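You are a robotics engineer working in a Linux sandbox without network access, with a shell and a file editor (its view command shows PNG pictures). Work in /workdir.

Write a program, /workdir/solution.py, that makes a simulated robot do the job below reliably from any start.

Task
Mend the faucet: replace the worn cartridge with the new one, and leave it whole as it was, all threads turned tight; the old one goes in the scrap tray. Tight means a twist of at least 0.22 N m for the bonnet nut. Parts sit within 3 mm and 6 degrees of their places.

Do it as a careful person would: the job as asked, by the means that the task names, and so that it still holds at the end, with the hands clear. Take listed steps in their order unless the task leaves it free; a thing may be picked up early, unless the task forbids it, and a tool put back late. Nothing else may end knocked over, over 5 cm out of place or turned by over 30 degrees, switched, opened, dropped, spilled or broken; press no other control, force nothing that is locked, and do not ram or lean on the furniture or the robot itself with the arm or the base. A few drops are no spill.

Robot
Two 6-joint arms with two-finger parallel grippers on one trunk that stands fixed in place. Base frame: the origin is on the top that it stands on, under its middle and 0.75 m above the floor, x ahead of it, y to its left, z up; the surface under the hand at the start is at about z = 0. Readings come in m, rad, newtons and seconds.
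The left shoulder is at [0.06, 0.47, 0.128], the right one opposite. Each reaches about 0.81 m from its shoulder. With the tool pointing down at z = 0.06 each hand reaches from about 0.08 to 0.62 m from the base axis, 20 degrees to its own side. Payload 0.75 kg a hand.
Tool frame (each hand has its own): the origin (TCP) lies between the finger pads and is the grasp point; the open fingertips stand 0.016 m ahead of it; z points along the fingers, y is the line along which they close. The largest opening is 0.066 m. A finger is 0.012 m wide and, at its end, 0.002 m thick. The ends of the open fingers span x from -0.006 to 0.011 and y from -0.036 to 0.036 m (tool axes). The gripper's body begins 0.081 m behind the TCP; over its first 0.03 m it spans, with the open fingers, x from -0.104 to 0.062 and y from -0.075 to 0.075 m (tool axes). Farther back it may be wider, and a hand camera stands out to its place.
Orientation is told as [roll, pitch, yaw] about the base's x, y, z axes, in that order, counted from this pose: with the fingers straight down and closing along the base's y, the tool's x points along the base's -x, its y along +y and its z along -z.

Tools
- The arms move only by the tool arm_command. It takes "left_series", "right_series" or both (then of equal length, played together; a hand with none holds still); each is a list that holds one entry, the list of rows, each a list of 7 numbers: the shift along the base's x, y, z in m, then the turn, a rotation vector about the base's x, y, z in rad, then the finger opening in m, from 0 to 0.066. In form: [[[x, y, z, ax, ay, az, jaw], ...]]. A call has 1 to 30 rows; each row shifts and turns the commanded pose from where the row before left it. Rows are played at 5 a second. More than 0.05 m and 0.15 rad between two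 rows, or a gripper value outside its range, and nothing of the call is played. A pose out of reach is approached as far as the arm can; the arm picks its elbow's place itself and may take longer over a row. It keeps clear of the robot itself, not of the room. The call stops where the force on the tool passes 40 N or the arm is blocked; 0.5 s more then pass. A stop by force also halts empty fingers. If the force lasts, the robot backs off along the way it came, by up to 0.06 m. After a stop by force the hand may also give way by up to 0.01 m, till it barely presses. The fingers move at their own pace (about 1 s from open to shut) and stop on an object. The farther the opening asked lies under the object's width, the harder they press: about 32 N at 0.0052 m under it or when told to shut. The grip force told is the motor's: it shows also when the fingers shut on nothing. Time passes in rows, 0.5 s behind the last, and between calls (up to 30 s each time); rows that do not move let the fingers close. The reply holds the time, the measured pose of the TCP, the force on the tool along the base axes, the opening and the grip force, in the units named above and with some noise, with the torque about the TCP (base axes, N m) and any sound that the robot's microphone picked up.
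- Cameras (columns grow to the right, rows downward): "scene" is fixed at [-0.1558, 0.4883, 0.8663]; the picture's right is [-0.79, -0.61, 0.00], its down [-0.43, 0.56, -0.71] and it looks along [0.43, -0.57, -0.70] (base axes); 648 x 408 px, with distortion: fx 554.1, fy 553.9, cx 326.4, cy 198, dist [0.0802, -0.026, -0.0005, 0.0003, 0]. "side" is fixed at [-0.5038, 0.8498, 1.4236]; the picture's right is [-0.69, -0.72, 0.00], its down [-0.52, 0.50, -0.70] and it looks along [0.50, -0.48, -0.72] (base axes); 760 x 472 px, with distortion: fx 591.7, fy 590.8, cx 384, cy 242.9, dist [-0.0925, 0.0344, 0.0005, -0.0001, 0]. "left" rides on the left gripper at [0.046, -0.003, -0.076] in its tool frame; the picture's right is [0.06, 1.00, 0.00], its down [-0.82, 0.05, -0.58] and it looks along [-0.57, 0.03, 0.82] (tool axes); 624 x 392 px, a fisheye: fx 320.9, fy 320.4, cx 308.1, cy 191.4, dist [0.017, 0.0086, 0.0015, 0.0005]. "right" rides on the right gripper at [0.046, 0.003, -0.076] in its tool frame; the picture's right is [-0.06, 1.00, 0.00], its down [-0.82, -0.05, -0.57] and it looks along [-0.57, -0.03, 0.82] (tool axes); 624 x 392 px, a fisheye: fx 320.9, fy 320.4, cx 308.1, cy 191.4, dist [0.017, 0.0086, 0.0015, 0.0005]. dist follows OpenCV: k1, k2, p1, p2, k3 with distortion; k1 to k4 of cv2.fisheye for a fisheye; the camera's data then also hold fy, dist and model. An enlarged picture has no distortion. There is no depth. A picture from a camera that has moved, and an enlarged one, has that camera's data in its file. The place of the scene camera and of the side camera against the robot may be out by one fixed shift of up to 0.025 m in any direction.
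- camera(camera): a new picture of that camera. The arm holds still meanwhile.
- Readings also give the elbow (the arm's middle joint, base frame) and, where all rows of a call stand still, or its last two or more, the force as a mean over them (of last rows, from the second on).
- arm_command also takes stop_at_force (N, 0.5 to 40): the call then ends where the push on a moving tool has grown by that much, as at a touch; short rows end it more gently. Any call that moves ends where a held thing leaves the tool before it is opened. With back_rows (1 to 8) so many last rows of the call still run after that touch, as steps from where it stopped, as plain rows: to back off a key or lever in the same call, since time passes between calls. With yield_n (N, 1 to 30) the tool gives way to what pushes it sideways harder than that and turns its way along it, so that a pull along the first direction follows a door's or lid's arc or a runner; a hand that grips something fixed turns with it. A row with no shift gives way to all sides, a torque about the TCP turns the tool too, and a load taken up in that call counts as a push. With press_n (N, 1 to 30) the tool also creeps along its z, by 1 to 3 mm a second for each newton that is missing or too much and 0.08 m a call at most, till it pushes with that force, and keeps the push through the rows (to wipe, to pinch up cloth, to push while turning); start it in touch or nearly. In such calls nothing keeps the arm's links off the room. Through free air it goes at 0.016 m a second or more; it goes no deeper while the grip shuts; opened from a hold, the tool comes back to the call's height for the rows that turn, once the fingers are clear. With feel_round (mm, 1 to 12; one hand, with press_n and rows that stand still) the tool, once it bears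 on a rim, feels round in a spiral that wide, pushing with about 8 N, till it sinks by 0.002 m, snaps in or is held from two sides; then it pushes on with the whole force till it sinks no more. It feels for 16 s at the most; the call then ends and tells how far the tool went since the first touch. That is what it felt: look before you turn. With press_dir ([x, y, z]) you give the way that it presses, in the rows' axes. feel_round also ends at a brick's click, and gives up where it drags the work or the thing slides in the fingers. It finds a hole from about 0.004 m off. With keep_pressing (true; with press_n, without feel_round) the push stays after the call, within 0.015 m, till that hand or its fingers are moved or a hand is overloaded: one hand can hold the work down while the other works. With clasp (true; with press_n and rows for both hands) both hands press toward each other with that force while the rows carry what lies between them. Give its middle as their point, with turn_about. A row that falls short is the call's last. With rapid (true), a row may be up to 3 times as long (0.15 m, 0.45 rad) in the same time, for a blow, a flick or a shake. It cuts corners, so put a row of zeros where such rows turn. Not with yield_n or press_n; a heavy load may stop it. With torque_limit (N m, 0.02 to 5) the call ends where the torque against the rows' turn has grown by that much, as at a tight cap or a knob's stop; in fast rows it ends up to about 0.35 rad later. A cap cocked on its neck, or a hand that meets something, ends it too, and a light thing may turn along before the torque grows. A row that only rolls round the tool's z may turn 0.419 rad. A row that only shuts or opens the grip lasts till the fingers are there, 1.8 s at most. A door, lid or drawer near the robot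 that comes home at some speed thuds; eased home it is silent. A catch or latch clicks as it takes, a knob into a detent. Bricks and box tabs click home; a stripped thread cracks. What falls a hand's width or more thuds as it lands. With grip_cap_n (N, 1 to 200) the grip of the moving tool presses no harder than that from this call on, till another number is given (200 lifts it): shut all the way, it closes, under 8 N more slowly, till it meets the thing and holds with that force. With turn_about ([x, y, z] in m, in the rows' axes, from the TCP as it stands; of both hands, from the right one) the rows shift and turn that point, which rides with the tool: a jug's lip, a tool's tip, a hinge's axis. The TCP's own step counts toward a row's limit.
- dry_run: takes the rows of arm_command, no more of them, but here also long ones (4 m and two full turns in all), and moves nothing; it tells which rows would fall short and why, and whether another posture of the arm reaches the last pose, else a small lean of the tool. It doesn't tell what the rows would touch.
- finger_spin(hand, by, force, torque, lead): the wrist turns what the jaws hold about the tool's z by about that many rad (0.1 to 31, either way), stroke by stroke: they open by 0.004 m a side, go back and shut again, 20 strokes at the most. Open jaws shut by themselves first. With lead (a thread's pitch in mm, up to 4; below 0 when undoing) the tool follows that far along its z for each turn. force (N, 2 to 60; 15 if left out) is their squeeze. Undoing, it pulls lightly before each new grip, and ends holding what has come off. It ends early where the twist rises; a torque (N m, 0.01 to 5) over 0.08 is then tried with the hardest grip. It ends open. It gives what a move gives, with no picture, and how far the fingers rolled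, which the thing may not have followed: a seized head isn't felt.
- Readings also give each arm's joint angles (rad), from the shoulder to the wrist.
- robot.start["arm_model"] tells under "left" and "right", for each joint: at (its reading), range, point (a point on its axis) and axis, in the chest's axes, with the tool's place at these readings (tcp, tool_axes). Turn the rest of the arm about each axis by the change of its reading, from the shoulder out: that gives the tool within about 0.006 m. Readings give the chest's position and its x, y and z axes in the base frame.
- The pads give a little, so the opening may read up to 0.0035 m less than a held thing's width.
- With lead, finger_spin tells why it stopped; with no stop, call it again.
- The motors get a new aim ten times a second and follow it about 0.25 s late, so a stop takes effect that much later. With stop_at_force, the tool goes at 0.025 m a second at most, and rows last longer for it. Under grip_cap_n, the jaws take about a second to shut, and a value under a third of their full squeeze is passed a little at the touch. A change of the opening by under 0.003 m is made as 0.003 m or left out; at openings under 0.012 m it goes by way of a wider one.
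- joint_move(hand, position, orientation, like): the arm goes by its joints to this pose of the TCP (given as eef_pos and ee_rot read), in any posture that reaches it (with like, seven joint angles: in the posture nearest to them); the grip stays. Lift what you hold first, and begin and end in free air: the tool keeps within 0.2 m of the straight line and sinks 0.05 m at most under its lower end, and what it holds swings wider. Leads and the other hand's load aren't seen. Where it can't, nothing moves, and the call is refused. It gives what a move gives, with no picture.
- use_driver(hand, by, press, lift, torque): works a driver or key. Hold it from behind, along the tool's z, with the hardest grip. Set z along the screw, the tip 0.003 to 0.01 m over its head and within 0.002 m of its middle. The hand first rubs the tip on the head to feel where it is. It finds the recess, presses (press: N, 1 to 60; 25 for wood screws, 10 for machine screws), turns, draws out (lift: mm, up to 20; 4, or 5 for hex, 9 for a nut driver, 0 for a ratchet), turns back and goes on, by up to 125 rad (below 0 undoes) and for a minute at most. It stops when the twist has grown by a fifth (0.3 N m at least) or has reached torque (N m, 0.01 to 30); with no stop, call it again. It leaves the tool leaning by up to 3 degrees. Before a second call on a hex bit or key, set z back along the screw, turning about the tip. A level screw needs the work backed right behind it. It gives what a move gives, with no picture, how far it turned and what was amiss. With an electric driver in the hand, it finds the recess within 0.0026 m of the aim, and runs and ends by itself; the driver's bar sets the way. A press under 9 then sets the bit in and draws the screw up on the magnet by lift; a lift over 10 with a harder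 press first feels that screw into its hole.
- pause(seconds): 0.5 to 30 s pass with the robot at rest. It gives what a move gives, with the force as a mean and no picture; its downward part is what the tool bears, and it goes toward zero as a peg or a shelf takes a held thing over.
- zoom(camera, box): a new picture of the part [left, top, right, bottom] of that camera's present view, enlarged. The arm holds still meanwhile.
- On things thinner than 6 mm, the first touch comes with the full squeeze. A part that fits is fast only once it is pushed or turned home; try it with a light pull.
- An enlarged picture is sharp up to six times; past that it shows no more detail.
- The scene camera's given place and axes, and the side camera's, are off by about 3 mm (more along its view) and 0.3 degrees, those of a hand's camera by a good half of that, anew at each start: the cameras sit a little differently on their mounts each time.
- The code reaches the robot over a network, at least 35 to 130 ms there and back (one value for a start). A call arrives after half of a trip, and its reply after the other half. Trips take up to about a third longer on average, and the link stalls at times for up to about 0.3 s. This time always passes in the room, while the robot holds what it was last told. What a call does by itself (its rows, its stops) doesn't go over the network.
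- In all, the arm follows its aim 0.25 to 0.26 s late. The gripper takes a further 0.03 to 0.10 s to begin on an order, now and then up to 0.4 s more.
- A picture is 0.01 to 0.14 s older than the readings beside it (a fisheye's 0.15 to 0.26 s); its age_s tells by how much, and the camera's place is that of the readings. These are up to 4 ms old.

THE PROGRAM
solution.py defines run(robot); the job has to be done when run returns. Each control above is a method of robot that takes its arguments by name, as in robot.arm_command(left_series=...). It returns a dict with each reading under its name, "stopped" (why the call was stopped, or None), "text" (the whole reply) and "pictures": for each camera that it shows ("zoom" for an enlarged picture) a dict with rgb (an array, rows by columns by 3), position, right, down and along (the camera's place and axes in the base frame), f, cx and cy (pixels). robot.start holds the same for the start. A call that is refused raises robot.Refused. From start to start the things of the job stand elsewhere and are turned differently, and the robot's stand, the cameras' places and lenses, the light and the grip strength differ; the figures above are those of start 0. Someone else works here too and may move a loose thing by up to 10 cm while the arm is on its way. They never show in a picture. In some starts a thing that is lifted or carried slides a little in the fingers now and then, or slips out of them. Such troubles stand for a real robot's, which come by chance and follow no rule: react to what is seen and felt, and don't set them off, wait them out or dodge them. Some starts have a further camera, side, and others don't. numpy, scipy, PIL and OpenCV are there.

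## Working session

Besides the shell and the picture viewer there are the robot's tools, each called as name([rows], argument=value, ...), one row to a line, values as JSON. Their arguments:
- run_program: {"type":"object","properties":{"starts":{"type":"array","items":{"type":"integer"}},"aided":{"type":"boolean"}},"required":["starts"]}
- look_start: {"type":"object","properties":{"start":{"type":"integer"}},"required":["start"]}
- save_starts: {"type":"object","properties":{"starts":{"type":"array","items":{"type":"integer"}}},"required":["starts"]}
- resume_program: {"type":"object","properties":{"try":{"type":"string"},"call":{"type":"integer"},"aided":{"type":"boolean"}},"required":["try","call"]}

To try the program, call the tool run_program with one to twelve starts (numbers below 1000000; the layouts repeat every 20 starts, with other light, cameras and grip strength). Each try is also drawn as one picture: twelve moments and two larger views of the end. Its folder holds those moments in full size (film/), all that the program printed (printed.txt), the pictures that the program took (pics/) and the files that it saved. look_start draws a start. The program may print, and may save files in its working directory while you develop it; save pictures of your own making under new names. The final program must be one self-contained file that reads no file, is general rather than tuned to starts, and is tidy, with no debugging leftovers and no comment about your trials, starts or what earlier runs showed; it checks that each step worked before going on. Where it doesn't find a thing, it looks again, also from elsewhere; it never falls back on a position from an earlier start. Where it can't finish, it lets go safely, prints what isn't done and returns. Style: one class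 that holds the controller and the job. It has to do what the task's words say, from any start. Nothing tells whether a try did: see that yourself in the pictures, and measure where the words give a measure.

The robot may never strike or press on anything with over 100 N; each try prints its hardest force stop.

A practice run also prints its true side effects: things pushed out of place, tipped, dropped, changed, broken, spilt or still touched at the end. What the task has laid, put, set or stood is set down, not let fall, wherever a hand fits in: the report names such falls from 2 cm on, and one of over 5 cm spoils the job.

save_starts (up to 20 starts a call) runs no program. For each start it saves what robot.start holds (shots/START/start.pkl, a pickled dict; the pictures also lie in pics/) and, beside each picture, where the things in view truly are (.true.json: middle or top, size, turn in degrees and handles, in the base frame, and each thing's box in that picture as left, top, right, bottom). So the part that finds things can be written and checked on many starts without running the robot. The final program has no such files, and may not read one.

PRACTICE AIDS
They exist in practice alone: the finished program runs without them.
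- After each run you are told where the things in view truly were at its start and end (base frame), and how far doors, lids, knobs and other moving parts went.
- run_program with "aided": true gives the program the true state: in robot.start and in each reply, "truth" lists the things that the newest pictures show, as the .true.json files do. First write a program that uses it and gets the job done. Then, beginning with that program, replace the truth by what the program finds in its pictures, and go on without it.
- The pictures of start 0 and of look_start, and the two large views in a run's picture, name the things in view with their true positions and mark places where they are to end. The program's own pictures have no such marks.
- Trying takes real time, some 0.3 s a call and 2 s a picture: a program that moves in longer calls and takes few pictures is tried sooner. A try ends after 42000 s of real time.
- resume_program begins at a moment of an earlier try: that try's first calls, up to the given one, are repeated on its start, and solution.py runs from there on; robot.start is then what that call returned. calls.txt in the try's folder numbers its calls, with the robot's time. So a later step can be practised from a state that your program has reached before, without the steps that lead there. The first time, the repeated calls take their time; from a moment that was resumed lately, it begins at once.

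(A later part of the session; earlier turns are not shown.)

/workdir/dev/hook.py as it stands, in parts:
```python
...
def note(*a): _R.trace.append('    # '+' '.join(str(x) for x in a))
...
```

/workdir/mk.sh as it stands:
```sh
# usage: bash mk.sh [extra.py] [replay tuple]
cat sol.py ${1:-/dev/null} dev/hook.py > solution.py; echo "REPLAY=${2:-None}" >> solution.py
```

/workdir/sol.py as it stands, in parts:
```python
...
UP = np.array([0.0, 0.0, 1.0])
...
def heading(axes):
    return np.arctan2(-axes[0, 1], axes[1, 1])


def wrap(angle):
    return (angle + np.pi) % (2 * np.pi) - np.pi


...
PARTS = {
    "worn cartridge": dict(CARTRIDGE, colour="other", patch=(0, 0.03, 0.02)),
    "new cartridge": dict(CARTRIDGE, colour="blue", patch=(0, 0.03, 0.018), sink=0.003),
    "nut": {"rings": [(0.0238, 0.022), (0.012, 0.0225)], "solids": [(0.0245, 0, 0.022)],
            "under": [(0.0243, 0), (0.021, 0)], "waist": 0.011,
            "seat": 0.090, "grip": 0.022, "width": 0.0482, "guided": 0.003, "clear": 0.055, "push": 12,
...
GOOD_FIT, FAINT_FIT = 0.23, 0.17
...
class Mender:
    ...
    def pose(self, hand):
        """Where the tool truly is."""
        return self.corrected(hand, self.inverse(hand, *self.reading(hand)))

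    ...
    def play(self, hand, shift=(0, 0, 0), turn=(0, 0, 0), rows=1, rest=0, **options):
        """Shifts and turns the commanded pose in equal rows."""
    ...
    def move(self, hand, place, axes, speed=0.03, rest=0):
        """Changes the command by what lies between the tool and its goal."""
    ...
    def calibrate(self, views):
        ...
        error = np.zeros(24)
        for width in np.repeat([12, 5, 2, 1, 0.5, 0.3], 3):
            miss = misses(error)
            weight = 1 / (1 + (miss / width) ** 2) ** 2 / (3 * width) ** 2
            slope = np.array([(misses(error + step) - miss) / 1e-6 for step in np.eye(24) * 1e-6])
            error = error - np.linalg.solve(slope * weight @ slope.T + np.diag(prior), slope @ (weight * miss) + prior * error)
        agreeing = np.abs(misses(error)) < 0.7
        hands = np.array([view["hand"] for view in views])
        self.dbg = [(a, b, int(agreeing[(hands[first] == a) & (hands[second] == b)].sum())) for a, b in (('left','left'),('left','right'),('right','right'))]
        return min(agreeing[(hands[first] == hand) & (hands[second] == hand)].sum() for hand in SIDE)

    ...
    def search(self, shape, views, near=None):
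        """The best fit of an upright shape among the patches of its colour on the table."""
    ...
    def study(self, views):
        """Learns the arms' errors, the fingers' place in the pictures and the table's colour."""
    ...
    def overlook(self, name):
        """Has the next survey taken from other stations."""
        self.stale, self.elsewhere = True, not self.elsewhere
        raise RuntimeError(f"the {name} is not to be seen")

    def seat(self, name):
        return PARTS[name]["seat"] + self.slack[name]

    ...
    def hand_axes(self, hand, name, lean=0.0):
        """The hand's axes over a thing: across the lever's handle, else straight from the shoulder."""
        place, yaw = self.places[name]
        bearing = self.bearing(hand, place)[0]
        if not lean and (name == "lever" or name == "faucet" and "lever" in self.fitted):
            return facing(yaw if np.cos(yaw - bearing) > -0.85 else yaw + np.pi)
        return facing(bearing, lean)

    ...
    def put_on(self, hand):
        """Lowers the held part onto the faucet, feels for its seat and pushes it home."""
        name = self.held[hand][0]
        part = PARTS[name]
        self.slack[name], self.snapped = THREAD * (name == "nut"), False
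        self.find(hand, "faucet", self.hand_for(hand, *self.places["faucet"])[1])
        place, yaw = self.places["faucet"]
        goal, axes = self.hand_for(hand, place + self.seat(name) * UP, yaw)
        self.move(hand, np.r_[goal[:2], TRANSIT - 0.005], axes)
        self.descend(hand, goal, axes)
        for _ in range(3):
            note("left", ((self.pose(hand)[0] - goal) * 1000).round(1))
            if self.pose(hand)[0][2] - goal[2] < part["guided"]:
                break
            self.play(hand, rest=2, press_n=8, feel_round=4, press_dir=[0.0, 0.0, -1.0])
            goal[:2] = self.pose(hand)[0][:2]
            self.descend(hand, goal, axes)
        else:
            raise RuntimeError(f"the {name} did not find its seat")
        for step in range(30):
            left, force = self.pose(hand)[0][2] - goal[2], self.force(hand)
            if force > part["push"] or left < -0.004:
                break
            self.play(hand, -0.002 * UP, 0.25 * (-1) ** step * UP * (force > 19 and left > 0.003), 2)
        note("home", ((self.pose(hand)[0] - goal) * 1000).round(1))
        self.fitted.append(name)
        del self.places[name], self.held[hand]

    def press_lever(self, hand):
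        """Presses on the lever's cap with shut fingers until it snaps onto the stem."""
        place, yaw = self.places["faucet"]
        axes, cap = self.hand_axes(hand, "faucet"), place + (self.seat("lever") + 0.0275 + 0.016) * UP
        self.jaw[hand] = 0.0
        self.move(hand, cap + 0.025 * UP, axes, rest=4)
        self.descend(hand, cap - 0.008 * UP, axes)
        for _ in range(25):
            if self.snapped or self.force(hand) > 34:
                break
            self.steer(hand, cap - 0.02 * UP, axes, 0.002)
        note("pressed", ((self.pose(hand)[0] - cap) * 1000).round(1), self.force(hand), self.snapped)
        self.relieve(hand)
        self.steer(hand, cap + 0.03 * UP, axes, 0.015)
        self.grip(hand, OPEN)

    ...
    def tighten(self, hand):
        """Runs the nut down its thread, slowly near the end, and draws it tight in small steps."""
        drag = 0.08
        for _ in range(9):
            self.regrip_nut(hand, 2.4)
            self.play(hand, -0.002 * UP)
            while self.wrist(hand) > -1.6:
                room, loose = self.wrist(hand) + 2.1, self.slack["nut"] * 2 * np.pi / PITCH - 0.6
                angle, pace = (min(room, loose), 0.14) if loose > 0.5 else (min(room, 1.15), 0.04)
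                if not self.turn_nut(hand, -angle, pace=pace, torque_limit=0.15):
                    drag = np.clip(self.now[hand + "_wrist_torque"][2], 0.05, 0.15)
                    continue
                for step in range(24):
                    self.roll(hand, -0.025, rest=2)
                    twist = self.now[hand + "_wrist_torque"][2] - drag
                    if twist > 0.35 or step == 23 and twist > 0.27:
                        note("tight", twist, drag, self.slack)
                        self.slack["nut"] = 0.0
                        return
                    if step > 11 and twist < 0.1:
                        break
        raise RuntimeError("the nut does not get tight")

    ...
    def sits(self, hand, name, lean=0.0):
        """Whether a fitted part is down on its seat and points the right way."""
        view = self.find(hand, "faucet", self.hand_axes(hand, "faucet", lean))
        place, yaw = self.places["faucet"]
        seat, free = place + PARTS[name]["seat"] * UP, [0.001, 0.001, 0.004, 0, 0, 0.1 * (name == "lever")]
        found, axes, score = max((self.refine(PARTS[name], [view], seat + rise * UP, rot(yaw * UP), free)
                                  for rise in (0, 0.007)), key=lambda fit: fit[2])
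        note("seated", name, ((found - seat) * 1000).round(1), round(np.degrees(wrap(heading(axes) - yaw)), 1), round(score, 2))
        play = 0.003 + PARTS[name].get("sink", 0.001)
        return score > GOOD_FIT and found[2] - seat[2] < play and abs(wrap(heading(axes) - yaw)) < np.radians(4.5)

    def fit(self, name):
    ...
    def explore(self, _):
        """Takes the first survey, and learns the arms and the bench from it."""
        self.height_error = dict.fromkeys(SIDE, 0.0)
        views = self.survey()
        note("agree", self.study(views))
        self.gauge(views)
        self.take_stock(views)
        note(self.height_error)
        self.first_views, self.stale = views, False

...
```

```bash
cd /workdir && sed -n '/DROP new/,$p' runs/027_start50/out.txt | grep -E "#|cam|grip<" | grep -v -e "# spot" -e "# stock" | awk '/cam/{c++; if(c>1&&prevcam) next; prevcam=1; print; next}{prevcam=0; print}' | sed -E 's/ +/ /g; s/\[ /[/g; s/\|(dome|nut|lever|worn) \[[^]]*\] [-0-9]+ [0-9]+ ?//g' | cut -c1-170 | head -70
```

```text
 # DROP new cartridge 0.05
 # TROUBLE the new cartridge dropped 
453 cam left |faucet [286, -28, 50] -65 0 |new [262, 110, 17] -46 90 
 # grip left (9, 6) 12.5 5.5 20
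503 cam left |faucet [286, -28, 50] -65 0 |new [262, 110, 17] -46 90 
 # along [0.2 0.2 -3.1] [0. -0.9 -0.1] 0.34 0.18 [0.2303 0.085 0.0167]
517 l grip<seize<pick_up p=[247.5 106. 25.6] z=[13.4 -14.6] yaw=-135.5 F=[-1.1, 3.5, 1.0] Tz=0.05 o=0.0331 
 # seize [-1. 0.6 -1.6] 0.0331
520 cam left |faucet [286, -28, 50] -65 0 |new [250, 119, 192] -45 90 
 # hold new cartridge [0.5 -0.8 -0.2] [0. -1.2 -0. ] 0.3
529 cam right |faucet [286, -28, 50] -65 0 |new [287, 7, 278] -42 133 
 # along [-2.7 0.2 3.6] [1.6 -3.4 -0. ] 0.44 0.23 [0.2836 -0.0172 0.299 ]
544 r grip<seize<hand_over p=[282.5 -5.3 290.1] z=[4.1 39.3] yaw=0.9 F=[-0.9, -1.4, 2.5] Tz=0.13 o=0.0334 
 # seize [1.1 -0.3 -0.1] 0.0334
545 l grip<hand_over<recover p=[281.7 4.6 294. ] z=[1.1 -40.1] yaw=-89.9 F=[-0.9, 0.0, -0.4] Tz=0.03 o=0.0661 
551 cam right |faucet [286, -28, 50] -65 0 |new [264, -161, 266] -54 176 
 # hold new cartridge [2.7 -0.8 -5.8] [-1.4 0.6 0. ] 0.47
560 cam left |faucet [286, -28, 50] -65 0 |new [286, 10, 287] 175 87 
 # along [-1.1 0.7 -1. ] [-2.6 0.7 0. ] 0.4 0.33 [0.2817 -0.0242 0.2832]
574 l grip<seize<hand_over p=[282.3 11.6 287.3] z=[-0.3 -57.2] yaw=-82.6 F=[-3.7, 3.2, 0.7] Tz=0.02 o=0.0331 
 # seize [-0.3 -0.4 -0. ] 0.0331
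575 r grip<hand_over<recover p=[283.3 -6.6 285.8] z=[0.2 57.3] yaw=-90.0 F=[5.4, 4.2, -1.4] Tz=0.18 o=0.0661 
581 cam left |faucet [286, -28, 50] -65 0 |new [265, 160, 276] 145 2 
 # hold new cartridge [-1.1 0.8 4. ] [-0.8 0.3 -0. ] 0.34
 # park new cartridge 14
584 cam left |faucet [286, -28, 50] -65 0 |new [162, 95, 78] 69 1 
 # hold new cartridge [1.3 -0. 0.9] [-0.1 0.5 0. ] 0.33
 # set [156.4 96.4 -0.6]
597 l grip<let_go<set_down p=[155.8 96.5 39.5] z=[-0.8 -0.8] yaw=-75.4 F=[-1.8, 3.9, 0.2] Tz=0.0 o=0.0661 
603 cam left |faucet [286, -28, 50] -65 0 |new [162, 95, 38] 69 0 
 # new cartridge [156.4 97. -0.4] -165.4 0.47
606 cam left |faucet [286, -28, 50] -65 0 |new [162, 95, 38] 69 0 
 # new cartridge [156.5 97.7 -0.3] -165.4 0.46
 # miss [0.8 0.4 0.2] True
619 l grip<close_on<take p=[156. 99.3 62.2] z=[1.6 -5.9] yaw=-75.3 F=[-0.8, 1.4, 2.2] Tz=0.02 o=0.0217 
623 cam left |faucet [286, -28, 50] -65 0 |new [361, 17, 184] 81 1 
 # hold new cartridge [4.5 -0.2 6.8] [0.9 10. 0.1] 0.27
 # faucet [308.1 -15.3 -0.1] 24.0 0.35
 # left [-1.1 0.4 23. ]
 # home [-9. -6.1 0.8]
667 l grip<let_go<fit p=[293.9 -12.6 135.3] z=[20.8 -4.7] yaw=-20.3 F=[-1.7, 2.6, -0.3] Tz=0.0 o=0.0661 
674 cam left |faucet [286, -28, 50] -65 0 |new [312, -16, 112] 102 3 
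 # faucet [305.7 -18.6 0.1] 24.2 0.35
 # seated new cartridge [-1.1 1.6 6.9] 0.0 0.38
676 cam left |faucet [286, -28, 50] -65 0 |new [312, -16, 112] 102 3 
 # faucet [307.2 -18.2 0.2] 24.7 0.34
 # miss [0.1 0.3 0.4] True
683 l grip<close_on<take p=[307.1 -17.6 128.4] z=[2.5 -5.1] yaw=-63.1 F=[1.7, -2.6, -0.3] Tz=-0.03 o=0.0334 
 # TROUBLE the fingers did not close on the new cartridge 
684 l grip<let_go<back_off p=[307. -17.4 128.2] z=[2.5 -5.2] yaw=-63.1 F=[7.8, -14.8, 1.3] Tz=-0.01 o=0.0661 
693 cam left |faucet [286, -28, 50] -65 0 |new [312, -16, 112] 102 2 
 # faucet [307.1 -16.9 0.7] 24.8 0.38
 # miss [-1.2 0.7 0.4] True
749 l grip<close_on<take p=[308. -17.5 133.4] z=[2.7 -5.1] yaw=-63.0 F=[5.1, -8.8, -0.3] Tz=0.02 o=0.0331 
 # TROUBLE the fingers did not close on the new cartridge 
750 l grip<let_go<back_off p=[308.4 -17.2 133.4] z=[2.6 -5.1] yaw=-63.0 F=[5.1, -10.9, 1.4] Tz=0.03 o=0.0661 
757 cam left |faucet [286, -28, 50] -65 0 |new [313, -16, 112] 104 0 
 # faucet [307.4 -15.7 1.1] 24.7 0.45
 # seated new cartridge [-0.3 0.6 9.2] 0.0 0.47
759 cam left |faucet [286, -28, 50] -65 0 |new [313, -16, 112] 104 0 
 # faucet [307.5 -15.8 1.1] 24.6 0.46
 # miss [0.2 0.1 1.6] True
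768 l grip<close_on<take p=[306.4 -15.7 136.1] z=[2.7 -5.4] yaw=-63.0 F=[7.8, -15.1, 2.0] Tz=-0.02 o=0.0217 
 # park new cartridge 14
779 cam left |faucet [286, -28, 50] -65 0 |new [166, 101, 89] 93 2 
 # hold new cartridge [-1. 0.9 1.9] [-0.2 -0.4 -0. ] 0.31
 # set [161.4 98.2 -3.2]
793 l grip<let_go<set_down p=[160.7 100.1 62.1] z=[1.4 -5.7] yaw=-74.5 F=[0.3, -0.1, 2.7] Tz=0.01 o=0.0657 
799 cam left |faucet [286, -28, 50] -65 0 |new [166, 98, 38] 93 0 
 # new cartridge [161.2 99.8 0.2] 12.9 0.44
```

```bash
cd /workdir && awk '$1>=640 && $1<=705 || (/#/ && n>=640 && n<=705){print} /^[0-9]/{n=$1}' runs/027_start50/out.txt | awk '/^[0-9]/{n=$1} n>=640&&n<=704' | sed -E 's/ +/ /g; s/\[ /[/g; s/\|(dome|nut|lever|worn) \[[^]]*\] [-0-9]+ [0-9]+ ?//g; s/move<steer<//' | cut -c1-150 | awk 'NR<=30 || NR>48'
```

```text
640 l put_on<put_on<fit p=[294.4 -8.1 154.8] z=[15.7 -9.7] yaw=-34.9 F=[-12.3, 20.3, 17.8] Tz=0.0 o=0.0217 
641 l put_on<put_on<fit p=[294.4 -8.2 154.7] z=[15.8 -9.7] yaw=-34.8 F=[-8.3, 11.5, 24.6] Tz=0.1 o=0.0217 
642 l put_on<put_on<fit p=[297.6 -7. 149. ] z=[12.8 -12.7] yaw=-48.5 F=[-7.9, 11.1, 24.2] Tz=0.11 o=0.0213 
643 l put_on<put_on<fit p=[296.3 -8.9 148.4] z=[15.6 -10.2] yaw=-42.9 F=[-8.3, 18.0, 17.7] Tz=-1.41 o=0.0213 
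644 l put_on<put_on<fit p=[296.4 -9.1 148.4] z=[15.7 -10.2] yaw=-41.2 F=[-6.2, 12.0, 21.5] Tz=-1.15 o=0.0213 
645 l put_on<put_on<fit p=[294.3 -11.8 145.2] z=[17.6 -7.1] yaw=-33.8 F=[4.3, -11.0, 3.1] Tz=0.07 o=0.0209 ['stopped in row 2 (left hand): the arm was
646 l put_on<put_on<fit p=[294.3 -11.6 145.1] z=[17.7 -7.4] yaw=-34.1 F=[3.9, -10.6, 4.9] Tz=0.1 o=0.0209 
647 l put_on<put_on<fit p=[294.2 -11.3 145. ] z=[17.8 -7.6] yaw=-34.1 F=[4.0, -9.1, 4.9] Tz=0.08 o=0.0209 
648 l put_on<put_on<fit p=[294.2 -11.3 144.9] z=[17.8 -7.7] yaw=-34.1 F=[2.1, -7.7, 7.7] Tz=0.1 o=0.0209 
649 l put_on<put_on<fit p=[294.3 -11.2 143.8] z=[17.8 -7.8] yaw=-34.2 F=[1.1, -5.2, 5.5] Tz=0.06 o=0.0209 
650 l put_on<put_on<fit p=[294.3 -11.2 143.5] z=[17.8 -7.9] yaw=-34.4 F=[1.5, -6.2, 9.7] Tz=0.07 o=0.0209 
651 l put_on<put_on<fit p=[294.3 -11.1 143.4] z=[17.9 -8. ] yaw=-34.4 F=[0.7, -5.8, 9.7] Tz=0.06 o=0.0209 
652 l put_on<put_on<fit p=[294.2 -10.9 143.3] z=[18.1 -8.2] yaw=-34.3 F=[2.3, -5.3, 11.3] Tz=0.06 o=0.0209 
653 l put_on<put_on<fit p=[294.1 -11. 143.3] z=[18.1 -8.3] yaw=-34.4 F=[0.4, -1.8, 10.1] Tz=0.04 o=0.0209 
654 l put_on<put_on<fit p=[294.1 -10.9 143.1] z=[18.2 -8.4] yaw=-34.4 F=[0.3, -2.5, 13.9] Tz=-0.02 o=0.0209 
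655 l put_on<put_on<fit p=[294.1 -10.8 143. ] z=[18.3 -8.6] yaw=-34.5 F=[-0.7, -0.2, 14.7] Tz=0.0 o=0.0209 
656 l put_on<put_on<fit p=[294.1 -10.8 143. ] z=[18.2 -8.6] yaw=-34.6 F=[-1.0, -0.6, 16.0] Tz=0.01 o=0.0209 
657 l put_on<put_on<fit p=[294.1 -10.7 142.9] z=[18.3 -8.9] yaw=-34.6 F=[-1.7, 0.2, 16.3] Tz=0.05 o=0.0209 
658 l put_on<put_on<fit p=[294.1 -10.5 142.8] z=[18.5 -9.1] yaw=-34.7 F=[-2.1, 3.1, 18.5] Tz=-0.01 o=0.0209 
659 l put_on<put_on<fit p=[294.1 -10.5 142.7] z=[18.5 -9.2] yaw=-34.7 F=[-3.3, 4.5, 18.4] Tz=-0.01 o=0.0209 
660 l put_on<put_on<fit p=[294.1 -10.5 142.5] z=[18.6 -9.3] yaw=-34.8 F=[-3.3, 4.9, 20.3] Tz=0.03 o=0.0209 
661 l put_on<put_on<fit p=[293.7 -12.5 137.4] z=[20.8 -5.4] yaw=-21.4 F=[-2.3, 7.5, 12.9] Tz=-0.2 o=0.0201 
662 l put_on<put_on<fit p=[293.8 -12.9 135.5] z=[20.8 -5.2] yaw=-20.4 F=[-1.7, 1.2, 14.6] Tz=-0.01 o=0.0198 
 # home [-9. -6.1 0.8]
663 l relieve<let_go<fit p=[293.8 -12.9 135.3] z=[20.8 -5.2] yaw=-20.4 F=[-2.5, 6.1, 10.1] Tz=-0.09 o=0.0198 
664 l relieve<let_go<fit p=[293.8 -13. 135.2] z=[20.7 -5. ] yaw=-20.4 F=[-2.1, 5.3, 7.6] Tz=-0.14 o=0.0201 
665 l relieve<let_go<fit p=[293.9 -13. 135.2] z=[20.8 -4.9] yaw=-20.3 F=[-1.4, 5.4, 6.2] Tz=-0.09 o=0.0201 
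666 l relieve<let_go<fit p=[293.8 -13. 135.2] z=[20.7 -4.8] yaw=-20.3 F=[-2.6, 4.6, 3.8] Tz=-0.12 o=0.0198 
667 l grip<let_go<fit p=[293.9 -12.6 135.3] z=[20.8 -4.7] yaw=-20.3 F=[-1.7, 2.6, -0.3] Tz=0.0 o=0.0661 
668 l let_go p=[294.4 -8.7 136.7] z=[20.1 -3.3] yaw=-20.4 F=[-2.6, 9.6, -2.4] Tz=-0.04 o=0.0661 
683 l grip<close_on<take p=[307.1 -17.6 128.4] z=[2.5 -5.1] yaw=-63.1 F=[1.7, -2.6, -0.3] Tz=-0.03 o=0.0334 
 # TROUBLE the fingers did not close on the new cartridge 
684 l grip<let_go<back_off p=[307. -17.4 128.2] z=[2.5 -5.2] yaw=-63.1 F=[7.8, -14.8, 1.3] Tz=-0.01 o=0.0661 
685 l let_go p=[306. -16.1 137.4] z=[2.3 -4.8] yaw=-63.2 F=[0.3, 0.3, -3.1] Tz=0.03 o=0.0661 
686 l let_go p=[307.3 -17.7 156. ] z=[2.6 -5.5] yaw=-63.2 F=[-4.3, 6.2, -4.8] Tz=-0.01 o=0.0661 
687 l let_go p=[307.8 -18.1 173.1] z=[2.9 -5.9] yaw=-63.2 F=[-7.3, 12.9, -5.1] Tz=-0.04 o=0.0661 
688 l let_go p=[307.4 -17.6 179.4] z=[2.7 -5.2] yaw=-63.1 F=[-5.8, 12.8, -4.4] Tz=-0.01 o=0.0661 
689 l back_off p=[307.2 -18.2 199.7] z=[2.7 -5.3] yaw=-62.9 F=[-7.7, 13.5, -6.1] Tz=-0.03 o=0.0661 
690 l move<travel<stand_aside p=[239.9 478.4 282.4] z=[0.2 0.2] yaw=-0.1 F=[0.9, -1.1, -4.1] Tz=0.03 o=0.0661 
691 r move<travel<stand_aside p=[239.9 -479.9 281.6] z=[0.3 0.1] yaw=0.1 F=[0.8, -1.3, 3.1] Tz=0.03 o=0.0661 
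692 l move<survey<attempt p=[148.7 322.3 282. ] z=[-14.3 0.8] yaw=0.1 F=[-3.4, 3.2, -4.9] Tz=0.01 o=0.0661 
693 cam left |faucet [286, -28, 50] -65 0 |new [312, -16, 112] 102 2 
694 l move<survey<attempt p=[220.8 238.5 242.4] z=[23.8 -4.8] yaw=-10.6 F=[0.1, -0.6, 3.7] Tz=0.07 o=0.0661 
695 cam left |faucet [286, -28, 50] -65 0 |new [312, -16, 112] 102 2 
696 l move<survey<attempt p=[308.7 321.9 245.9] z=[-0.6 -0.1] yaw=-54.8 F=[-5.7, 3.4, -4.1] Tz=0.01 o=0.0661 
697 cam left |faucet [286, -28, 50] -65 0 |new [312, -16, 112] 102 2 
698 l move<survey<attempt p=[240.4 219.5 291.4] z=[-0.5 -0.1] yaw=-94.7 F=[-2.9, 5.4, -5.3] Tz=0.04 o=0.0661 
699 cam left |faucet [286, -28, 50] -65 0 |new [312, -16, 112] 102 2 
700 l move<survey<attempt p=[41.6 247.4 241.8] z=[0.3 0. ] yaw=-105.4 F=[0.4, -5.5, 3.9] Tz=-0.01 o=0.0661 
701 cam left |faucet [286, -28, 50] -65 0 |new [312, -16, 112] 102 2 
702 l move<survey<attempt p=[138.2 202.5 258.2] z=[-0.7 0.5] yaw=-174.9 F=[-2.1, 3.6, -2.1] Tz=0.02 o=0.0661 
703 cam left |faucet [286, -28, 50] -65 0 |new [312, -16, 112] 102 2 
704 l move<survey<attempt p=[318.8 121.3 227. ] z=[0.2 0.4] yaw=-120.3 F=[-6.4, 7.2, -4.7] Tz=-0.03 o=0.0661 
```

```bash
cd /workdir && python3 - <<'E'
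s=open('sol.py').read()
def rep(a,b,n=1):
    global s
    assert s.count(a)==n,(s.count(a),a)
    s=s.replace(a,b)
rep('''        for step in range(30):
            left, force = self.pose(hand)[0][2] - goal[2], self.force(hand)
            if force > part["push"] or left < -0.004:
                break
            self.play(hand, -0.002 * UP, 0.25 * (-1) ** step * UP * (force > 19 and left > 0.003), 2)
''','''        bears = False
        for step in range(30):
            left, force = self.pose(hand)[0][2] - goal[2], self.force(hand)
            bears |= force > 9
            if force > part["push"] or left < (-0.004 if bears else -0.01):
                break
            self.play(hand, -0.002 * UP, 0.25 * (-1) ** step * UP * (force > 19 and left > 0.003), 2)
        if not bears:
            raise RuntimeError(f"there is no seat under the {name}")
''')
rep('''        play = 0.003 + PARTS[name].get("sink", 0.001)
        return score > GOOD_FIT and found[2] - seat[2] < play and abs(wrap(heading(axes) - yaw)) < np.radians(4.5)
''','''        high = found[2] - seat[2] > 0.003 + PARTS[name].get("sink", 0.001)
        self.slack[name] = (found[2] - seat[2]) * high
        return score > GOOD_FIT and not high and abs(wrap(heading(axes) - yaw)) < np.radians(4.5)
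''')
rep('''        axes, cap = self.hand_axes(hand, "faucet"), place + (self.seat("lever") + 0.0275 + 0.016) * UP
        self.jaw[hand] = 0.0
        self.move(hand, cap + 0.025 * UP, axes, rest=4)
''','''        axes, cap = self.hand_axes(hand, "faucet"), place + (PARTS["lever"]["seat"] + 0.0275 + 0.016) * UP
        self.jaw[hand] = 0.0
        self.move(hand, cap + 0.025 * UP, axes, rest=4)
''')
rep('''        note("agree", self.study(views))
''','''        if self.study(views) < 60:
            self.overlook("table's pattern")
''')
rep('''                        note("tight", twist, drag, self.slack)
''','''                        print(f"The nut is tight at {twist:.2f} N m.")
''')
rep('''        self.dbg = [(a, b, int(agreeing[(hands[first] == a) & (hands[second] == b)].sum())) for a, b in (('left','left'),('left','right'),('right','right'))]
''','')
open('sol.py','w').write(s)
E
grep -n "def unscrew" -A 14 sol.py; bash mk.sh; python3 -c "import solution"
```

```text
946:    def unscrew(self, hand):
947-        """Turns the nut off its thread, a stroke more than it should need, and lifts it."""
948-        needed = 5 * (self.slack["nut"] < THREAD - PITCH)
949-        for stroke in range(9):
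950-            if stroke >= needed:
951-                self.held[hand] = self.regrip_nut(hand, 0.0)
952-                if self.pull_off(hand):
953-                    return
954-            self.regrip_nut(hand, -2.4)
955-            self.turn_nut(hand, 4.8)
956-        raise RuntimeError("the nut does not come off")
957-
958-    def tighten(self, hand):
959-        """Runs the nut down its thread, slowly near the end, and draws it tight in small steps."""
960-        drag = 0.08
```

run_program(starts=[44,46,47,53,54,55,57,58,59,62], aided=true)

```text
start 44: the program ran to its end; ended at 943 s after 602 calls; force stops 0; side effects: none; picture: runs/028_start44/film.png
truly, at the start (base frame, m): spare faucet middle [0.283, -0.082, 0.05], turned -78.0 degrees; new cartridge middle [0.379, 0.125, 0.042], turned 130.0 degrees; trim dome middle [0.312, -0.076, 0.105], turned -78.0 degrees; mixer lever middle [0.286, -0.082, 0.144], turned -78.0 degrees; scrap tray top [0.308, -0.305, 0.004], turned -84.0 degrees; scrap tray middle [0.308, -0.305, 0.013], turned -84.0 degrees; parts tray middle [0.358, 0.204, 0.005], turned -92.0 degrees; faucet leaflet middle [0.577, -0.095, 0.133], turned -89.0 degrees
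truly, at the end (base frame, m): spare faucet middle [0.283, -0.083, 0.05], turned -79.0 degrees; new cartridge middle [0.312, -0.078, 0.104], turned 107.0 degrees; trim dome middle [0.312, -0.078, 0.105], turned -78.0 degrees; bonnet nut middle [0.312, -0.078, 0.102], turned -174.0 degrees; mixer lever middle [0.286, -0.083, 0.144], turned -78.0 degrees; worn cartridge middle [0.307, -0.304, 0.042], turned -112.0 degrees; scrap tray top [0.308, -0.304, 0.004], turned -84.0 degrees; orange t-shirt middle [0.436, 0.453, 0.036], its own corners (two of the hem, then the upper outer ends) [[0.44, 0.374, 0.005], [0.432, 0.446, 0.005], [0.534, 0.502, 0.005], [0.359, 0.398, 0.005]], the middle of its top edge [0.459, 0.537, 0.009], 21% lying open; washing tub middle [0.445, 0.45, 0.035], turned -90.0 degrees; scrap tray middle [0.308, -0.304, 0.013], turned -84.0 degrees; parts tray middle [0.358, 0.204, 0.005], turned -92.0 degrees
The nut is tight at 0.40 N m.

start 46: the program ran to its end; ended at 939 s after 615 calls; force stops 0; side effects: none; picture: runs/028_start46/film.png
truly, at the start (base frame, m): spare faucet middle [0.296, -0.104, 0.05], turned -114.0 degrees; new cartridge middle [0.348, 0.1, 0.042], turned 136.0 degrees; trim dome middle [0.323, -0.116, 0.105], turned -114.0 degrees; mixer lever middle [0.299, -0.105, 0.144], turned -114.0 degrees; scrap tray top [0.371, -0.347, 0.004], turned -85.0 degrees; orange t-shirt middle [0.436, 0.403, 0.036], its own corners (two of the hem, then the upper outer ends) [[0.44, 0.324, 0.005], [0.432, 0.396, 0.005], [0.534, 0.452, 0.005], [0.359, 0.348, 0.005]], the middle of its top edge [0.459, 0.487, 0.009], 21% lying open; washing tub middle [0.445, 0.4, 0.035], turned -90.0 degrees; scrap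 tray middle [0.371, -0.347, 0.013], turned -85.0 degrees; faucet leaflet middle [0.579, -0.104, 0.133], turned -85.0 degrees
truly, at the end (base frame, m): spare faucet middle [0.297, -0.11, 0.05], turned -117.0 degrees; new cartridge middle [0.324, -0.123, 0.104], turned 124.0 degrees; trim dome middle [0.324, -0.123, 0.105], turned -115.0 degrees; bonnet nut middle [0.324, -0.123, 0.102], turned 136.0 degrees; mixer lever middle [0.299, -0.113, 0.144], turned -113.0 degrees; worn cartridge middle [0.372, -0.349, 0.042], turned -147.0 degrees; scrap tray top [0.371, -0.347, 0.004], turned -85.0 degrees; orange t-shirt middle [0.436, 0.403, 0.036], its own corners (two of the hem, then the upper outer ends) [[0.44, 0.324, 0.005], [0.432, 0.396, 0.005], [0.534, 0.452, 0.005], [0.359, 0.348, 0.005]], the middle of its top edge [0.459, 0.487, 0.009], 21% lying open; scrap tray middle [0.371, -0.347, 0.013], turned -85.0 degrees; washing tub middle [0.445, 0.4, 0.035], turned -90.0 degrees; parts tray middle [0.345, 0.153, 0.005], turned -89.0 degrees
The nut is tight at 0.39 N m.

start 47: the program ran to its end; ended at 898 s after 629 calls; force stops 0; side effects: none; picture: runs/028_start47/film.png
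truly, at the start (base frame, m): spare faucet middle [0.179, -0.044, 0.05], turned -91.0 degrees; new cartridge middle [0.236, 0.129, 0.042], turned 146.0 degrees; trim dome middle [0.208, -0.045, 0.105], turned -91.0 degrees; mixer lever middle [0.182, -0.044, 0.144], turned -91.0 degrees; scrap tray top [0.238, -0.299, 0.004], turned -101.0 degrees; orange t-shirt middle [0.336, 0.453, 0.036], its own corners (two of the hem, then the upper outer ends) [[0.34, 0.374, 0.005], [0.332, 0.446, 0.005], [0.434, 0.502, 0.005], [0.259, 0.398, 0.005]], the middle of its top edge [0.359, 0.537, 0.009], 21% lying open; washing tub middle [0.345, 0.45, 0.035], turned -90.0 degrees; scrap tray middle [0.238, -0.299, 0.013], turned -101.0 degrees; faucet leaflet middle [0.464, -0.013, 0.133], turned -92.0 degrees; parts tray middle [0.26, 0.195, 0.005], turned -90.0 degrees
truly, at the end (base frame, m): spare faucet middle [0.182, -0.05, 0.05], turned -95.0 degrees; new cartridge middle [0.211, -0.052, 0.104], turned 136.0 degrees; trim dome middle [0.212, -0.052, 0.105], turned -93.0 degrees; bonnet nut middle [0.211, -0.052, 0.102], turned -170.0 degrees; mixer lever middle [0.185, -0.05, 0.144], turned -95.0 degrees; worn cartridge middle [0.238, -0.298, 0.042], turned -127.0 degrees; scrap tray top [0.238, -0.299, 0.004], turned -101.0 degrees; orange t-shirt middle [0.336, 0.453, 0.036], its own corners (two of the hem, then the upper outer ends) [[0.34, 0.374, 0.005], [0.332, 0.446, 0.005], [0.434, 0.502, 0.005], [0.259, 0.398, 0.005]], the middle of its top edge [0.359, 0.537, 0.009], 21% lying open; washing tub middle [0.345, 0.45, 0.035], turned -90.0 degrees; scrap tray middle [0.238, -0.299, 0.013], turned -101.0 degrees; parts tray middle [0.26, 0.195, 0.005], turned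 -90.0 degrees
The nut is tight at 0.38 N m.

start 53: the simulator could not run this start; take another

start 54: the program ran to its end; ended at 873 s after 597 calls; force stops 0; side effects: none; picture: runs/028_start54/film.png
truly, at the start (base frame, m): spare faucet middle [0.286, 0.032, 0.05], turned -56.0 degrees; new cartridge middle [0.295, 0.221, 0.042], turned 80.0 degrees; trim dome middle [0.311, 0.048, 0.105], turned -56.0 degrees; mixer lever middle [0.289, 0.034, 0.144], turned -56.0 degrees; scrap tray top [0.339, -0.192, 0.004], turned -90.0 degrees; faucet leaflet middle [0.525, 0.031, 0.133], turned -88.0 degrees; scrap tray middle [0.339, -0.192, 0.013], turned -90.0 degrees; parts tray middle [0.278, 0.29, 0.005], turned -73.0 degrees
truly, at the end (base frame, m): spare faucet middle [0.287, 0.037, 0.05], turned -53.0 degrees; new cartridge middle [0.311, 0.055, 0.104], turned 68.0 degrees; trim dome middle [0.312, 0.055, 0.105], turned -54.0 degrees; mixer lever middle [0.29, 0.039, 0.144], turned -53.0 degrees; worn cartridge middle [0.34, -0.197, 0.042], turned -80.0 degrees; scrap tray top [0.339, -0.191, 0.004], turned -90.0 degrees; orange t-shirt middle [0.386, 0.553, 0.036], its own corners (two of the hem, then the upper outer ends) [[0.39, 0.474, 0.005], [0.382, 0.546, 0.005], [0.484, 0.602, 0.005], [0.309, 0.498, 0.005]], the middle of its top edge [0.409, 0.637, 0.009], 21% lying open; washing tub middle [0.395, 0.55, 0.035], turned -90.0 degrees; parts tray middle [0.278, 0.29, 0.005], turned -73.0 degrees; scrap tray middle [0.339, -0.191, 0.013], turned -90.0 degrees
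The nut is tight at 0.38 N m.

start 55: the program ran to its end; ended at 1102 s after 686 calls; force stops 0; side effects: none; picture: runs/028_start55/film.png
truly, at the start (base frame, m): spare faucet middle [0.327, -0.041, 0.05], turned -109.0 degrees; new cartridge middle [0.349, 0.217, 0.042], turned 77.0 degrees; trim dome middle [0.355, -0.05, 0.105], turned -109.0 degrees; mixer lever middle [0.33, -0.042, 0.144], turned -109.0 degrees; scrap tray top [0.366, -0.295, 0.004], turned -95.0 degrees; scrap tray middle [0.366, -0.295, 0.013], turned -95.0 degrees; parts tray middle [0.36, 0.199, 0.005], turned -92.0 degrees; faucet leaflet middle [0.57, 0.018, 0.133], turned -88.0 degrees
truly, at the end (base frame, m): spare faucet middle [0.329, -0.045, 0.05], turned -112.0 degrees; new cartridge middle [0.357, -0.056, 0.104], turned 60.0 degrees; trim dome middle [0.357, -0.056, 0.105], turned 161.0 degrees; bonnet nut middle [0.357, -0.056, 0.102], turned 170.0 degrees; mixer lever middle [0.332, -0.046, 0.144], turned -113.0 degrees; worn cartridge middle [0.368, -0.297, 0.042], turned -139.0 degrees; scrap tray top [0.366, -0.295, 0.004], turned -95.0 degrees; orange t-shirt middle [0.436, 0.453, 0.036], its own corners (two of the hem, then the upper outer ends) [[0.44, 0.374, 0.005], [0.432, 0.446, 0.005], [0.534, 0.502, 0.005], [0.359, 0.398, 0.005]], the middle of its top edge [0.459, 0.537, 0.009], 21% lying open; washing tub middle [0.445, 0.45, 0.035], turned -90.0 degrees; scrap tray middle [0.366, -0.295, 0.013], turned -95.0 degrees; parts tray middle [0.36, 0.199, 0.005], turned -92.0 degrees
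The nut is tight at 0.36 N m.
Trouble: the dome stands where the hand cannot take it.

start 57: the program ran to its end; ended at 885 s after 596 calls; force stops 0; side effects: none; picture: runs/028_start57/film.png
truly, at the start (base frame, m): spare faucet middle [0.273, 0.047, 0.05], turned -127.0 degrees; new cartridge middle [0.383, 0.229, 0.042], turned -88.0 degrees; trim dome middle [0.296, 0.029, 0.105], turned -127.0 degrees; mixer lever middle [0.275, 0.045, 0.144], turned -127.0 degrees; scrap tray top [0.327, -0.189, 0.004], turned -71.0 degrees; scrap tray middle [0.327, -0.189, 0.013], turned -71.0 degrees; parts tray middle [0.336, 0.287, 0.005], turned -88.0 degrees; faucet leaflet middle [0.583, 0.052, 0.133], turned -84.0 degrees
truly, at the end (base frame, m): spare faucet middle [0.272, 0.048, 0.05], turned -127.0 degrees; new cartridge middle [0.296, 0.03, 0.104], turned -114.0 degrees; trim dome middle [0.295, 0.03, 0.105], turned -125.0 degrees; mixer lever middle [0.274, 0.046, 0.144], turned -127.0 degrees; worn cartridge middle [0.322, -0.189, 0.042], turned -142.0 degrees; scrap tray top [0.327, -0.189, 0.004], turned -71.0 degrees; orange t-shirt middle [0.436, 0.553, 0.036], its own corners (two of the hem, then the upper outer ends) [[0.44, 0.474, 0.005], [0.432, 0.546, 0.005], [0.534, 0.602, 0.005], [0.359, 0.498, 0.005]], the middle of its top edge [0.459, 0.637, 0.009], 21% lying open; washing tub middle [0.445, 0.55, 0.035], turned -90.0 degrees; parts tray middle [0.336, 0.287, 0.005], turned -88.0 degrees; scrap tray middle [0.327, -0.189, 0.013], turned -71.0 degrees
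The nut is tight at 0.43 N m.

start 58: the program ran to its end; ended at 890 s after 606 calls; force stops 0; side effects: none; picture: runs/028_start58/film.png
truly, at the start (base frame, m): spare faucet middle [0.321, -0.057, 0.05], turned -62.0 degrees; new cartridge middle [0.354, 0.179, 0.042], turned 160.0 degrees; trim dome middle [0.347, -0.044, 0.105], turned -62.0 degrees; mixer lever middle [0.323, -0.056, 0.144], turned -62.0 degrees; scrap tray top [0.369, -0.3, 0.004], turned -74.0 degrees; scrap tray middle [0.369, -0.3, 0.013], turned -74.0 degrees; parts tray middle [0.347, 0.193, 0.005], turned -87.0 degrees; faucet leaflet middle [0.582, -0.152, 0.133], turned -83.0 degrees
truly, at the end (base frame, m): spare faucet middle [0.321, -0.058, 0.05], turned -62.0 degrees; new cartridge middle [0.347, -0.045, 0.104], turned 145.0 degrees; trim dome middle [0.347, -0.044, 0.105], turned -63.0 degrees; bonnet nut middle [0.347, -0.045, 0.102], turned -139.0 degrees; mixer lever middle [0.323, -0.057, 0.144], turned -63.0 degrees; worn cartridge middle [0.369, -0.302, 0.042], turned -93.0 degrees; scrap tray top [0.369, -0.3, 0.004], turned -74.0 degrees; orange t-shirt middle [0.436, 0.453, 0.036], its own corners (two of the hem, then the upper outer ends) [[0.44, 0.374, 0.005], [0.432, 0.446, 0.005], [0.534, 0.502, 0.005], [0.359, 0.398, 0.005]], the middle of its top edge [0.459, 0.537, 0.009], 21% lying open; washing tub middle [0.445, 0.45, 0.035], turned -90.0 degrees; scrap tray middle [0.369, -0.3, 0.013], turned -74.0 degrees; parts tray middle [0.347, 0.193, 0.005], turned -87.0 degrees
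The nut is tight at 0.46 N m.

start 59: the simulator could not run this start; take another

start 62: the program ran to its end; ended at 1539 s after 928 calls; force stops 0; side effects: none; picture: runs/028_start62/film.png
truly, at the start (base frame, m): spare faucet middle [0.191, 0.019, 0.05], turned -88.0 degrees; new cartridge middle [0.202, 0.295, 0.042], turned -137.0 degrees; trim dome middle [0.221, 0.02, 0.105], turned -88.0 degrees; mixer lever middle [0.194, 0.019, 0.144], turned -88.0 degrees; scrap tray top [0.272, -0.211, 0.004], turned -75.0 degrees; faucet leaflet middle [0.47, 0.121, 0.133], turned -87.0 degrees; scrap tray middle [0.272, -0.211, 0.013], turned -75.0 degrees; parts tray middle [0.203, 0.28, 0.005], turned -95.0 degrees
truly, at the end (base frame, m): spare faucet middle [0.194, 0.023, 0.05], turned -86.0 degrees; new cartridge middle [0.224, 0.025, 0.104], turned -154.0 degrees; trim dome middle [0.223, 0.026, 0.105], turned 28.0 degrees; mixer lever middle [0.197, 0.023, 0.144], turned -86.0 degrees; worn cartridge middle [0.271, -0.209, 0.042], turned -109.0 degrees; scrap tray top [0.272, -0.211, 0.004], turned -75.0 degrees; orange t-shirt middle [0.336, 0.553, 0.036], its own corners (two of the hem, then the upper outer ends) [[0.34, 0.474, 0.005], [0.332, 0.546, 0.005], [0.434, 0.602, 0.005], [0.259, 0.498, 0.005]], the middle of its top edge [0.359, 0.637, 0.009], 21% lying open; washing tub middle [0.345, 0.55, 0.035], turned -90.0 degrees; parts tray middle [0.203, 0.279, 0.005], turned -95.0 degrees; scrap tray middle [0.272, -0.211, 0.013], turned -75.0 degrees
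The nut is tight at 0.39 N m.
Trouble: the dome stands where the hand cannot take it.
Trouble: the fingers did not close on the dome.
Trouble: the lever stands where the hand cannot take it.
```

```bash
cd /workdir && for r in 55 62; do echo == $r; grep -E "# (park|set|TROUBLE|grip|seize|miss)" runs/028_start$r/out.txt | cut -c7- | tr -s ' ' | tr '\n' ';' | sed -E 's/(miss [^;]*True;)+/m;/g'; echo; done; echo; n=$(grep -n "# hold lever" runs/028_start46/out.txt | tail -1 | cut -d: -f1); sed -n "$((n-2)),\$p" runs/028_start46/out.txt | sed -E 's/ +/ /g; s/\[ /[/g; s/\|(dome|nut|new|worn) \[[^]]*\] [-0-9]+ [0-9]+ ?//g; s/move<steer<//' | cut -c1-140 | head -42;  grep -h "seated lever" runs/028*/out.txt | awk '{printf "%s ", $(NF-1)}'
```

```text
== 55
m;park lever 12;set [ 280.1 -188. -2.1];m;park dome 14;set [200.1 5.2 -1. ];m;park nut 12;set [172.1 -88.2 -0.7];m;set [ 371.6 -296.8 -0.5];m;TROUBLE the dome stands where the hand cannot take it ;grip right (0, 0) 0.0 0.0 0;seize [-1.1 0.4 0.5] 0.054;park dome 14;set [168.6 -90.3 -0.2];m;
== 62
m;park lever 12;set [ 68.1 147.2 -2. ];m;park dome 12;set [ 52.3 239. -1.8];m;park nut 14;set [-43.3 239.1 -3.1];m;set [ 273.3 -210.7 -1.8];m;TROUBLE the dome stands where the hand cannot take it ;grip left (1, 15) 3.0 1.0 29;seize [-0.3 0. -0.4] 0.0546;park dome 14;set [-52.6 241.4 -1. ];m;TROUBLE the fingers did not close on the dome ;grip left (6, 12) 6.5 0.5 4;grip left (0, 6) 0.2 0.2 2;seize [-0.2 0.7 -0.4] 0.054;park dome 15;set [219.5 240.4 3.8];m;TROUBLE the lever stands where the hand cannot take it ;grip left (1, 13) 5.4 3.4 30;seize [-0.3 0.6 -3.2] 0.0375;park lever 14;set [219.8 239.8 2.9];m;

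560 r move<travel<find p=[291.4 -180.6 203.8] z=[1.5 -0.1] yaw=-28.3 F=[-5.3, -7.1, -4.9] Tz=-0.02 o=0.0392 
561 cam right |faucet [297, -110, 50] -117 0 |lever [271, -166, 203] -116 1 
 # hold lever [0.6 0.9 0.7] [-0.2 0.6 -0.2] 0.48
 # faucet [321. -125.1 0.1] -25.2 0.41
562 r move<put_on<fit p=[323.8 -126.9 194.2] z=[0.7 -0.5] yaw=-25.9 F=[-5.6, -8.1, -5.3] Tz=-0.02 o=0.0392 
563 r descend p=[324.3 -124.2 193.7] z=[0.9 -0. ] yaw=-25.8 F=[0.4, 1.1, 2.6] Tz=0.03 o=0.0392 
564 r descend p=[323.1 -125.1 184.4] z=[0.7 -0.2] yaw=-25.7 F=[3.6, 2.5, 2.6] Tz=0.02 o=0.0392 
565 r descend p=[322.2 -125.5 177.4] z=[0.6 -0.3] yaw=-25.4 F=[2.9, 4.5, 2.5] Tz=0.0 o=0.0392 
566 r descend p=[321.6 -126.1 170.6] z=[0.6 -0.4] yaw=-25.4 F=[2.9, 3.7, 1.3] Tz=0.03 o=0.0392 
567 r descend p=[321.3 -126.6 165.2] z=[0.6 -0.4] yaw=-25.4 F=[2.8, 3.0, 2.0] Tz=-0.02 o=0.0392 
568 r descend p=[321.3 -126.9 160. ] z=[0.7 -0.2] yaw=-25.4 F=[2.1, 2.5, 1.9] Tz=0.0 o=0.0392 
569 r descend p=[321.7 -126.4 159.6] z=[0.8 0. ] yaw=-25.4 F=[0.4, 0.3, 2.1] Tz=-0.01 o=0.0392 
570 r descend p=[321.9 -126.1 157.3] z=[0.9 0.1] yaw=-25.4 F=[0.6, 1.4, 2.5] Tz=0.0 o=0.0392 
571 r descend p=[321.5 -126.2 153.4] z=[0.5 -0.3] yaw=-25.4 F=[-1.3, -1.9, -0.3] Tz=0.01 o=0.0392 
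572 r descend p=[321.9 -125.9 151.6] z=[0.5 -0.4] yaw=-25.4 F=[0.4, 1.7, 2.0] Tz=0.0 o=0.0392 
573 r descend p=[321.2 -126.6 146.1] z=[0.5 -0.4] yaw=-25.5 F=[1.4, 2.2, 3.4] Tz=0.03 o=0.0392 
 # left [-0.5 -0.2 0.9]
574 r put_on<fit<attempt p=[321.5 -125.9 145.6] z=[0.6 -0.1] yaw=-25.7 F=[3.2, 4.1, 9.4] Tz=-0.02 o=0.0392 
575 r put_on<fit<attempt p=[321.6 -125.9 145.6] z=[0.6 -0.1] yaw=-25.7 F=[3.0, 3.3, 12.0] Tz=-0.03 o=0.0392 
576 r put_on<fit<attempt p=[321.7 -125.9 145.5] z=[0.6 -0. ] yaw=-25.7 F=[2.8, 3.8, 12.3] Tz=-0.03 o=0.0392 
577 r put_on<fit<attempt p=[321.7 -126. 145.5] z=[0.9 0.2] yaw=-25.7 F=[1.2, 2.7, 14.4] Tz=0.03 o=0.0392 
 # home [-0.1 0.4 0.3]
578 r relieve<let_go<fit p=[321.7 -126. 145.5] z=[0.9 0.2] yaw=-25.7 F=[-0.4, -0.6, 10.0] Tz=0.0 o=0.0392 
579 r relieve<let_go<fit p=[321.6 -126.1 145.6] z=[0.8 0.2] yaw=-25.7 F=[-1.5, -2.9, 5.9] Tz=0.01 o=0.0392 
580 r relieve<let_go<fit p=[321.4 -126.4 145.7] z=[0.8 0. ] yaw=-25.7 F=[-2.3, -2.5, 2.4] Tz=-0.05 o=0.0392 
581 r grip<let_go<fit p=[321.4 -126.4 145.9] z=[0.8 0. ] yaw=-25.7 F=[-1.5, -1.6, 1.0] Tz=-0.03 o=0.0659 
582 r let_go p=[319.7 -128.6 150.1] z=[0.2 -0.8] yaw=-25.7 F=[-3.9, -4.9, -4.0] Tz=0.0 o=0.0659 
583 r let_go p=[321.4 -126.4 160.3] z=[0.4 -0.4] yaw=-25.6 F=[-1.5, -1.1, -2.5] Tz=-0.02 o=0.0659 
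584 r let_go p=[321.5 -126. 167.8] z=[0.2 -0.6] yaw=-25.7 F=[-2.0, -1.8, -4.7] Tz=0.02 o=0.0659 
585 r let_go p=[321.9 -125.1 174.6] z=[0.4 -0.4] yaw=-25.7 F=[0.3, 0.4, -4.1] Tz=0.03 o=0.0659 
586 r move<travel<find p=[321.5 -124.2 200.9] z=[0.5 -0. ] yaw=-25.7 F=[-0.6, 1.0, -5.8] Tz=-0.02 o=0.0659 
587 cam right |faucet [297, -110, 50] -117 0 |lever [299, -113, 145] -113 0 
 # faucet [321.2 -125.4 0.8] -27.5 0.41
 # seated lever [-0.2 0. 1.2] 3.2 0.52
588 r move<press_lever<fit p=[321.2 -123.7 202. ] z=[-0.1 0.5] yaw=-26.9 F=[3.4, 5.0, 1.3] Tz=0.02 o=0.0 
589 r descend p=[321.5 -125.2 195.5] z=[-0.1 0.1] yaw=-27.2 F=[6.0, 8.2, 2.9] Tz=-0.01 o=0.0 
590 r descend p=[321.4 -125.2 190. ] z=[0. 0.3] yaw=-27.4 F=[6.0, 7.2, 3.0] Tz=0.01 o=0.0 
591 r descend p=[320.7 -126. 183. ] z=[-0. 0.1] yaw=-27.4 F=[5.9, 8.0, 2.6] Tz=0.03 o=0.0 
592 r descend p=[321.6 -126.6 179.4] z=[0.3 0. ] yaw=-27.8 F=[4.3, 7.4, 2.5] Tz=-0.01 o=0.0 
593 r descend p=[321.4 -126.5 174.4] z=[0.3 0.1] yaw=-27.7 F=[3.8, 2.9, 0.7] Tz=0.0 o=0.0 
594 r descend p=[321.5 -125.9 174.1] z=[0.3 0.3] yaw=-27.6 F=[3.0, 3.0, 3.9] Tz=0.03 o=0.0 
595 r descend p=[321.1 -126. 171.6] z=[0.3 0.3] yaw=-27.5 F=[2.8, 3.5, 4.0] Tz=0.03 o=0.0 
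-0.1 0.3 3.2 3.0 -1.3 -0.7 -0.1 0.0 -0.6 -0.9 0.6 0.3 -1.1 -1.1 -0.4 -0.1 
```

```bash
cd /workdir && cat > dev/yaws.py <<'E'
import sys,re,glob
for r in sorted(sum((glob.glob(f'/workdir/runs/{a}*') for a in sys.argv[1:]),[])):
    try: L=open(r+'/out.txt').read().split('\n')
    except: continue
    ev=[]; held=False
    for l in L:
        if ' cam ' in l:
            held=False; m=re.search(r'faucet \[.*?\] (-?\d+)',l); ty=int(m[1])+90 if m else None
            m=re.search(r'lever \[.*?\] (-?\d+)',l); ly=int(m[1])+90 if m else None
        if '# hold' in l: held=l.split()[2]
        m=re.search(r'# faucet \[.*\] (\S+) (\S+)',l)
        if m and ty is not None: ev.append((held,float(m[1])-ty,ly-ty if ly is not None else None))
    k=[i for i,e in enumerate(ev) if e[0]=='lever']
    if k: i=k[-1]; print(r[-11:],'before %.1f %.1f held %.1f after %.1f | true lever err'%(ev[i-2][1],ev[i-1][1],ev[i][1],ev[i+1][1]),ev[-1][2])
E
python3 dev/yaws.py 019 025 028
```

```text
019_start25 before -1.6 -0.9 held -0.4 after 0.0 | true lever err -2
019_start28 before -1.2 0.2 held -1.1 after -0.5 | true lever err -1
/019_start3 before 1.4 0.8 held 0.6 after 0.4 | true lever err 0
019_start30 before -0.4 -0.4 held -0.9 after -0.3 | true lever err -1
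019_start31 before -0.6 -0.4 held -1.7 after -1.3 | true lever err -3
025_start40 before 0.2 0.4 held -0.5 after 0.4 | true lever err -1
025_start41 before 0.1 0.1 held -0.2 after 0.5 | true lever err -1
025_start43 before 0.0 0.6 held 1.0 after 0.8 | true lever err 1
025_start45 before -1.0 -0.7 held -0.3 after 0.1 | true lever err 0
025_start48 before 0.4 0.3 held -0.7 after -0.5 | true lever err -2
028_start44 before 0.2 0.2 held -0.3 after -0.1 | true lever err 1
028_start46 before -0.3 -0.9 held 1.8 after -0.5 | true lever err 4
028_start47 before 1.0 0.3 held -0.2 after 0.4 | true lever err 0
028_start54 before -2.1 -0.6 held -0.6 after -0.9 | true lever err 0
028_start55 before 0.6 0.6 held -0.7 after 0.3 | true lever err -1
028_start57 before 0.5 -0.1 held -0.5 after -0.8 | true lever err 0
028_start58 before -0.7 -0.7 held -0.7 after -0.4 | true lever err -1
028_start62 before 0.4 0.5 held -0.1 after 0.3 | true lever err 0
```

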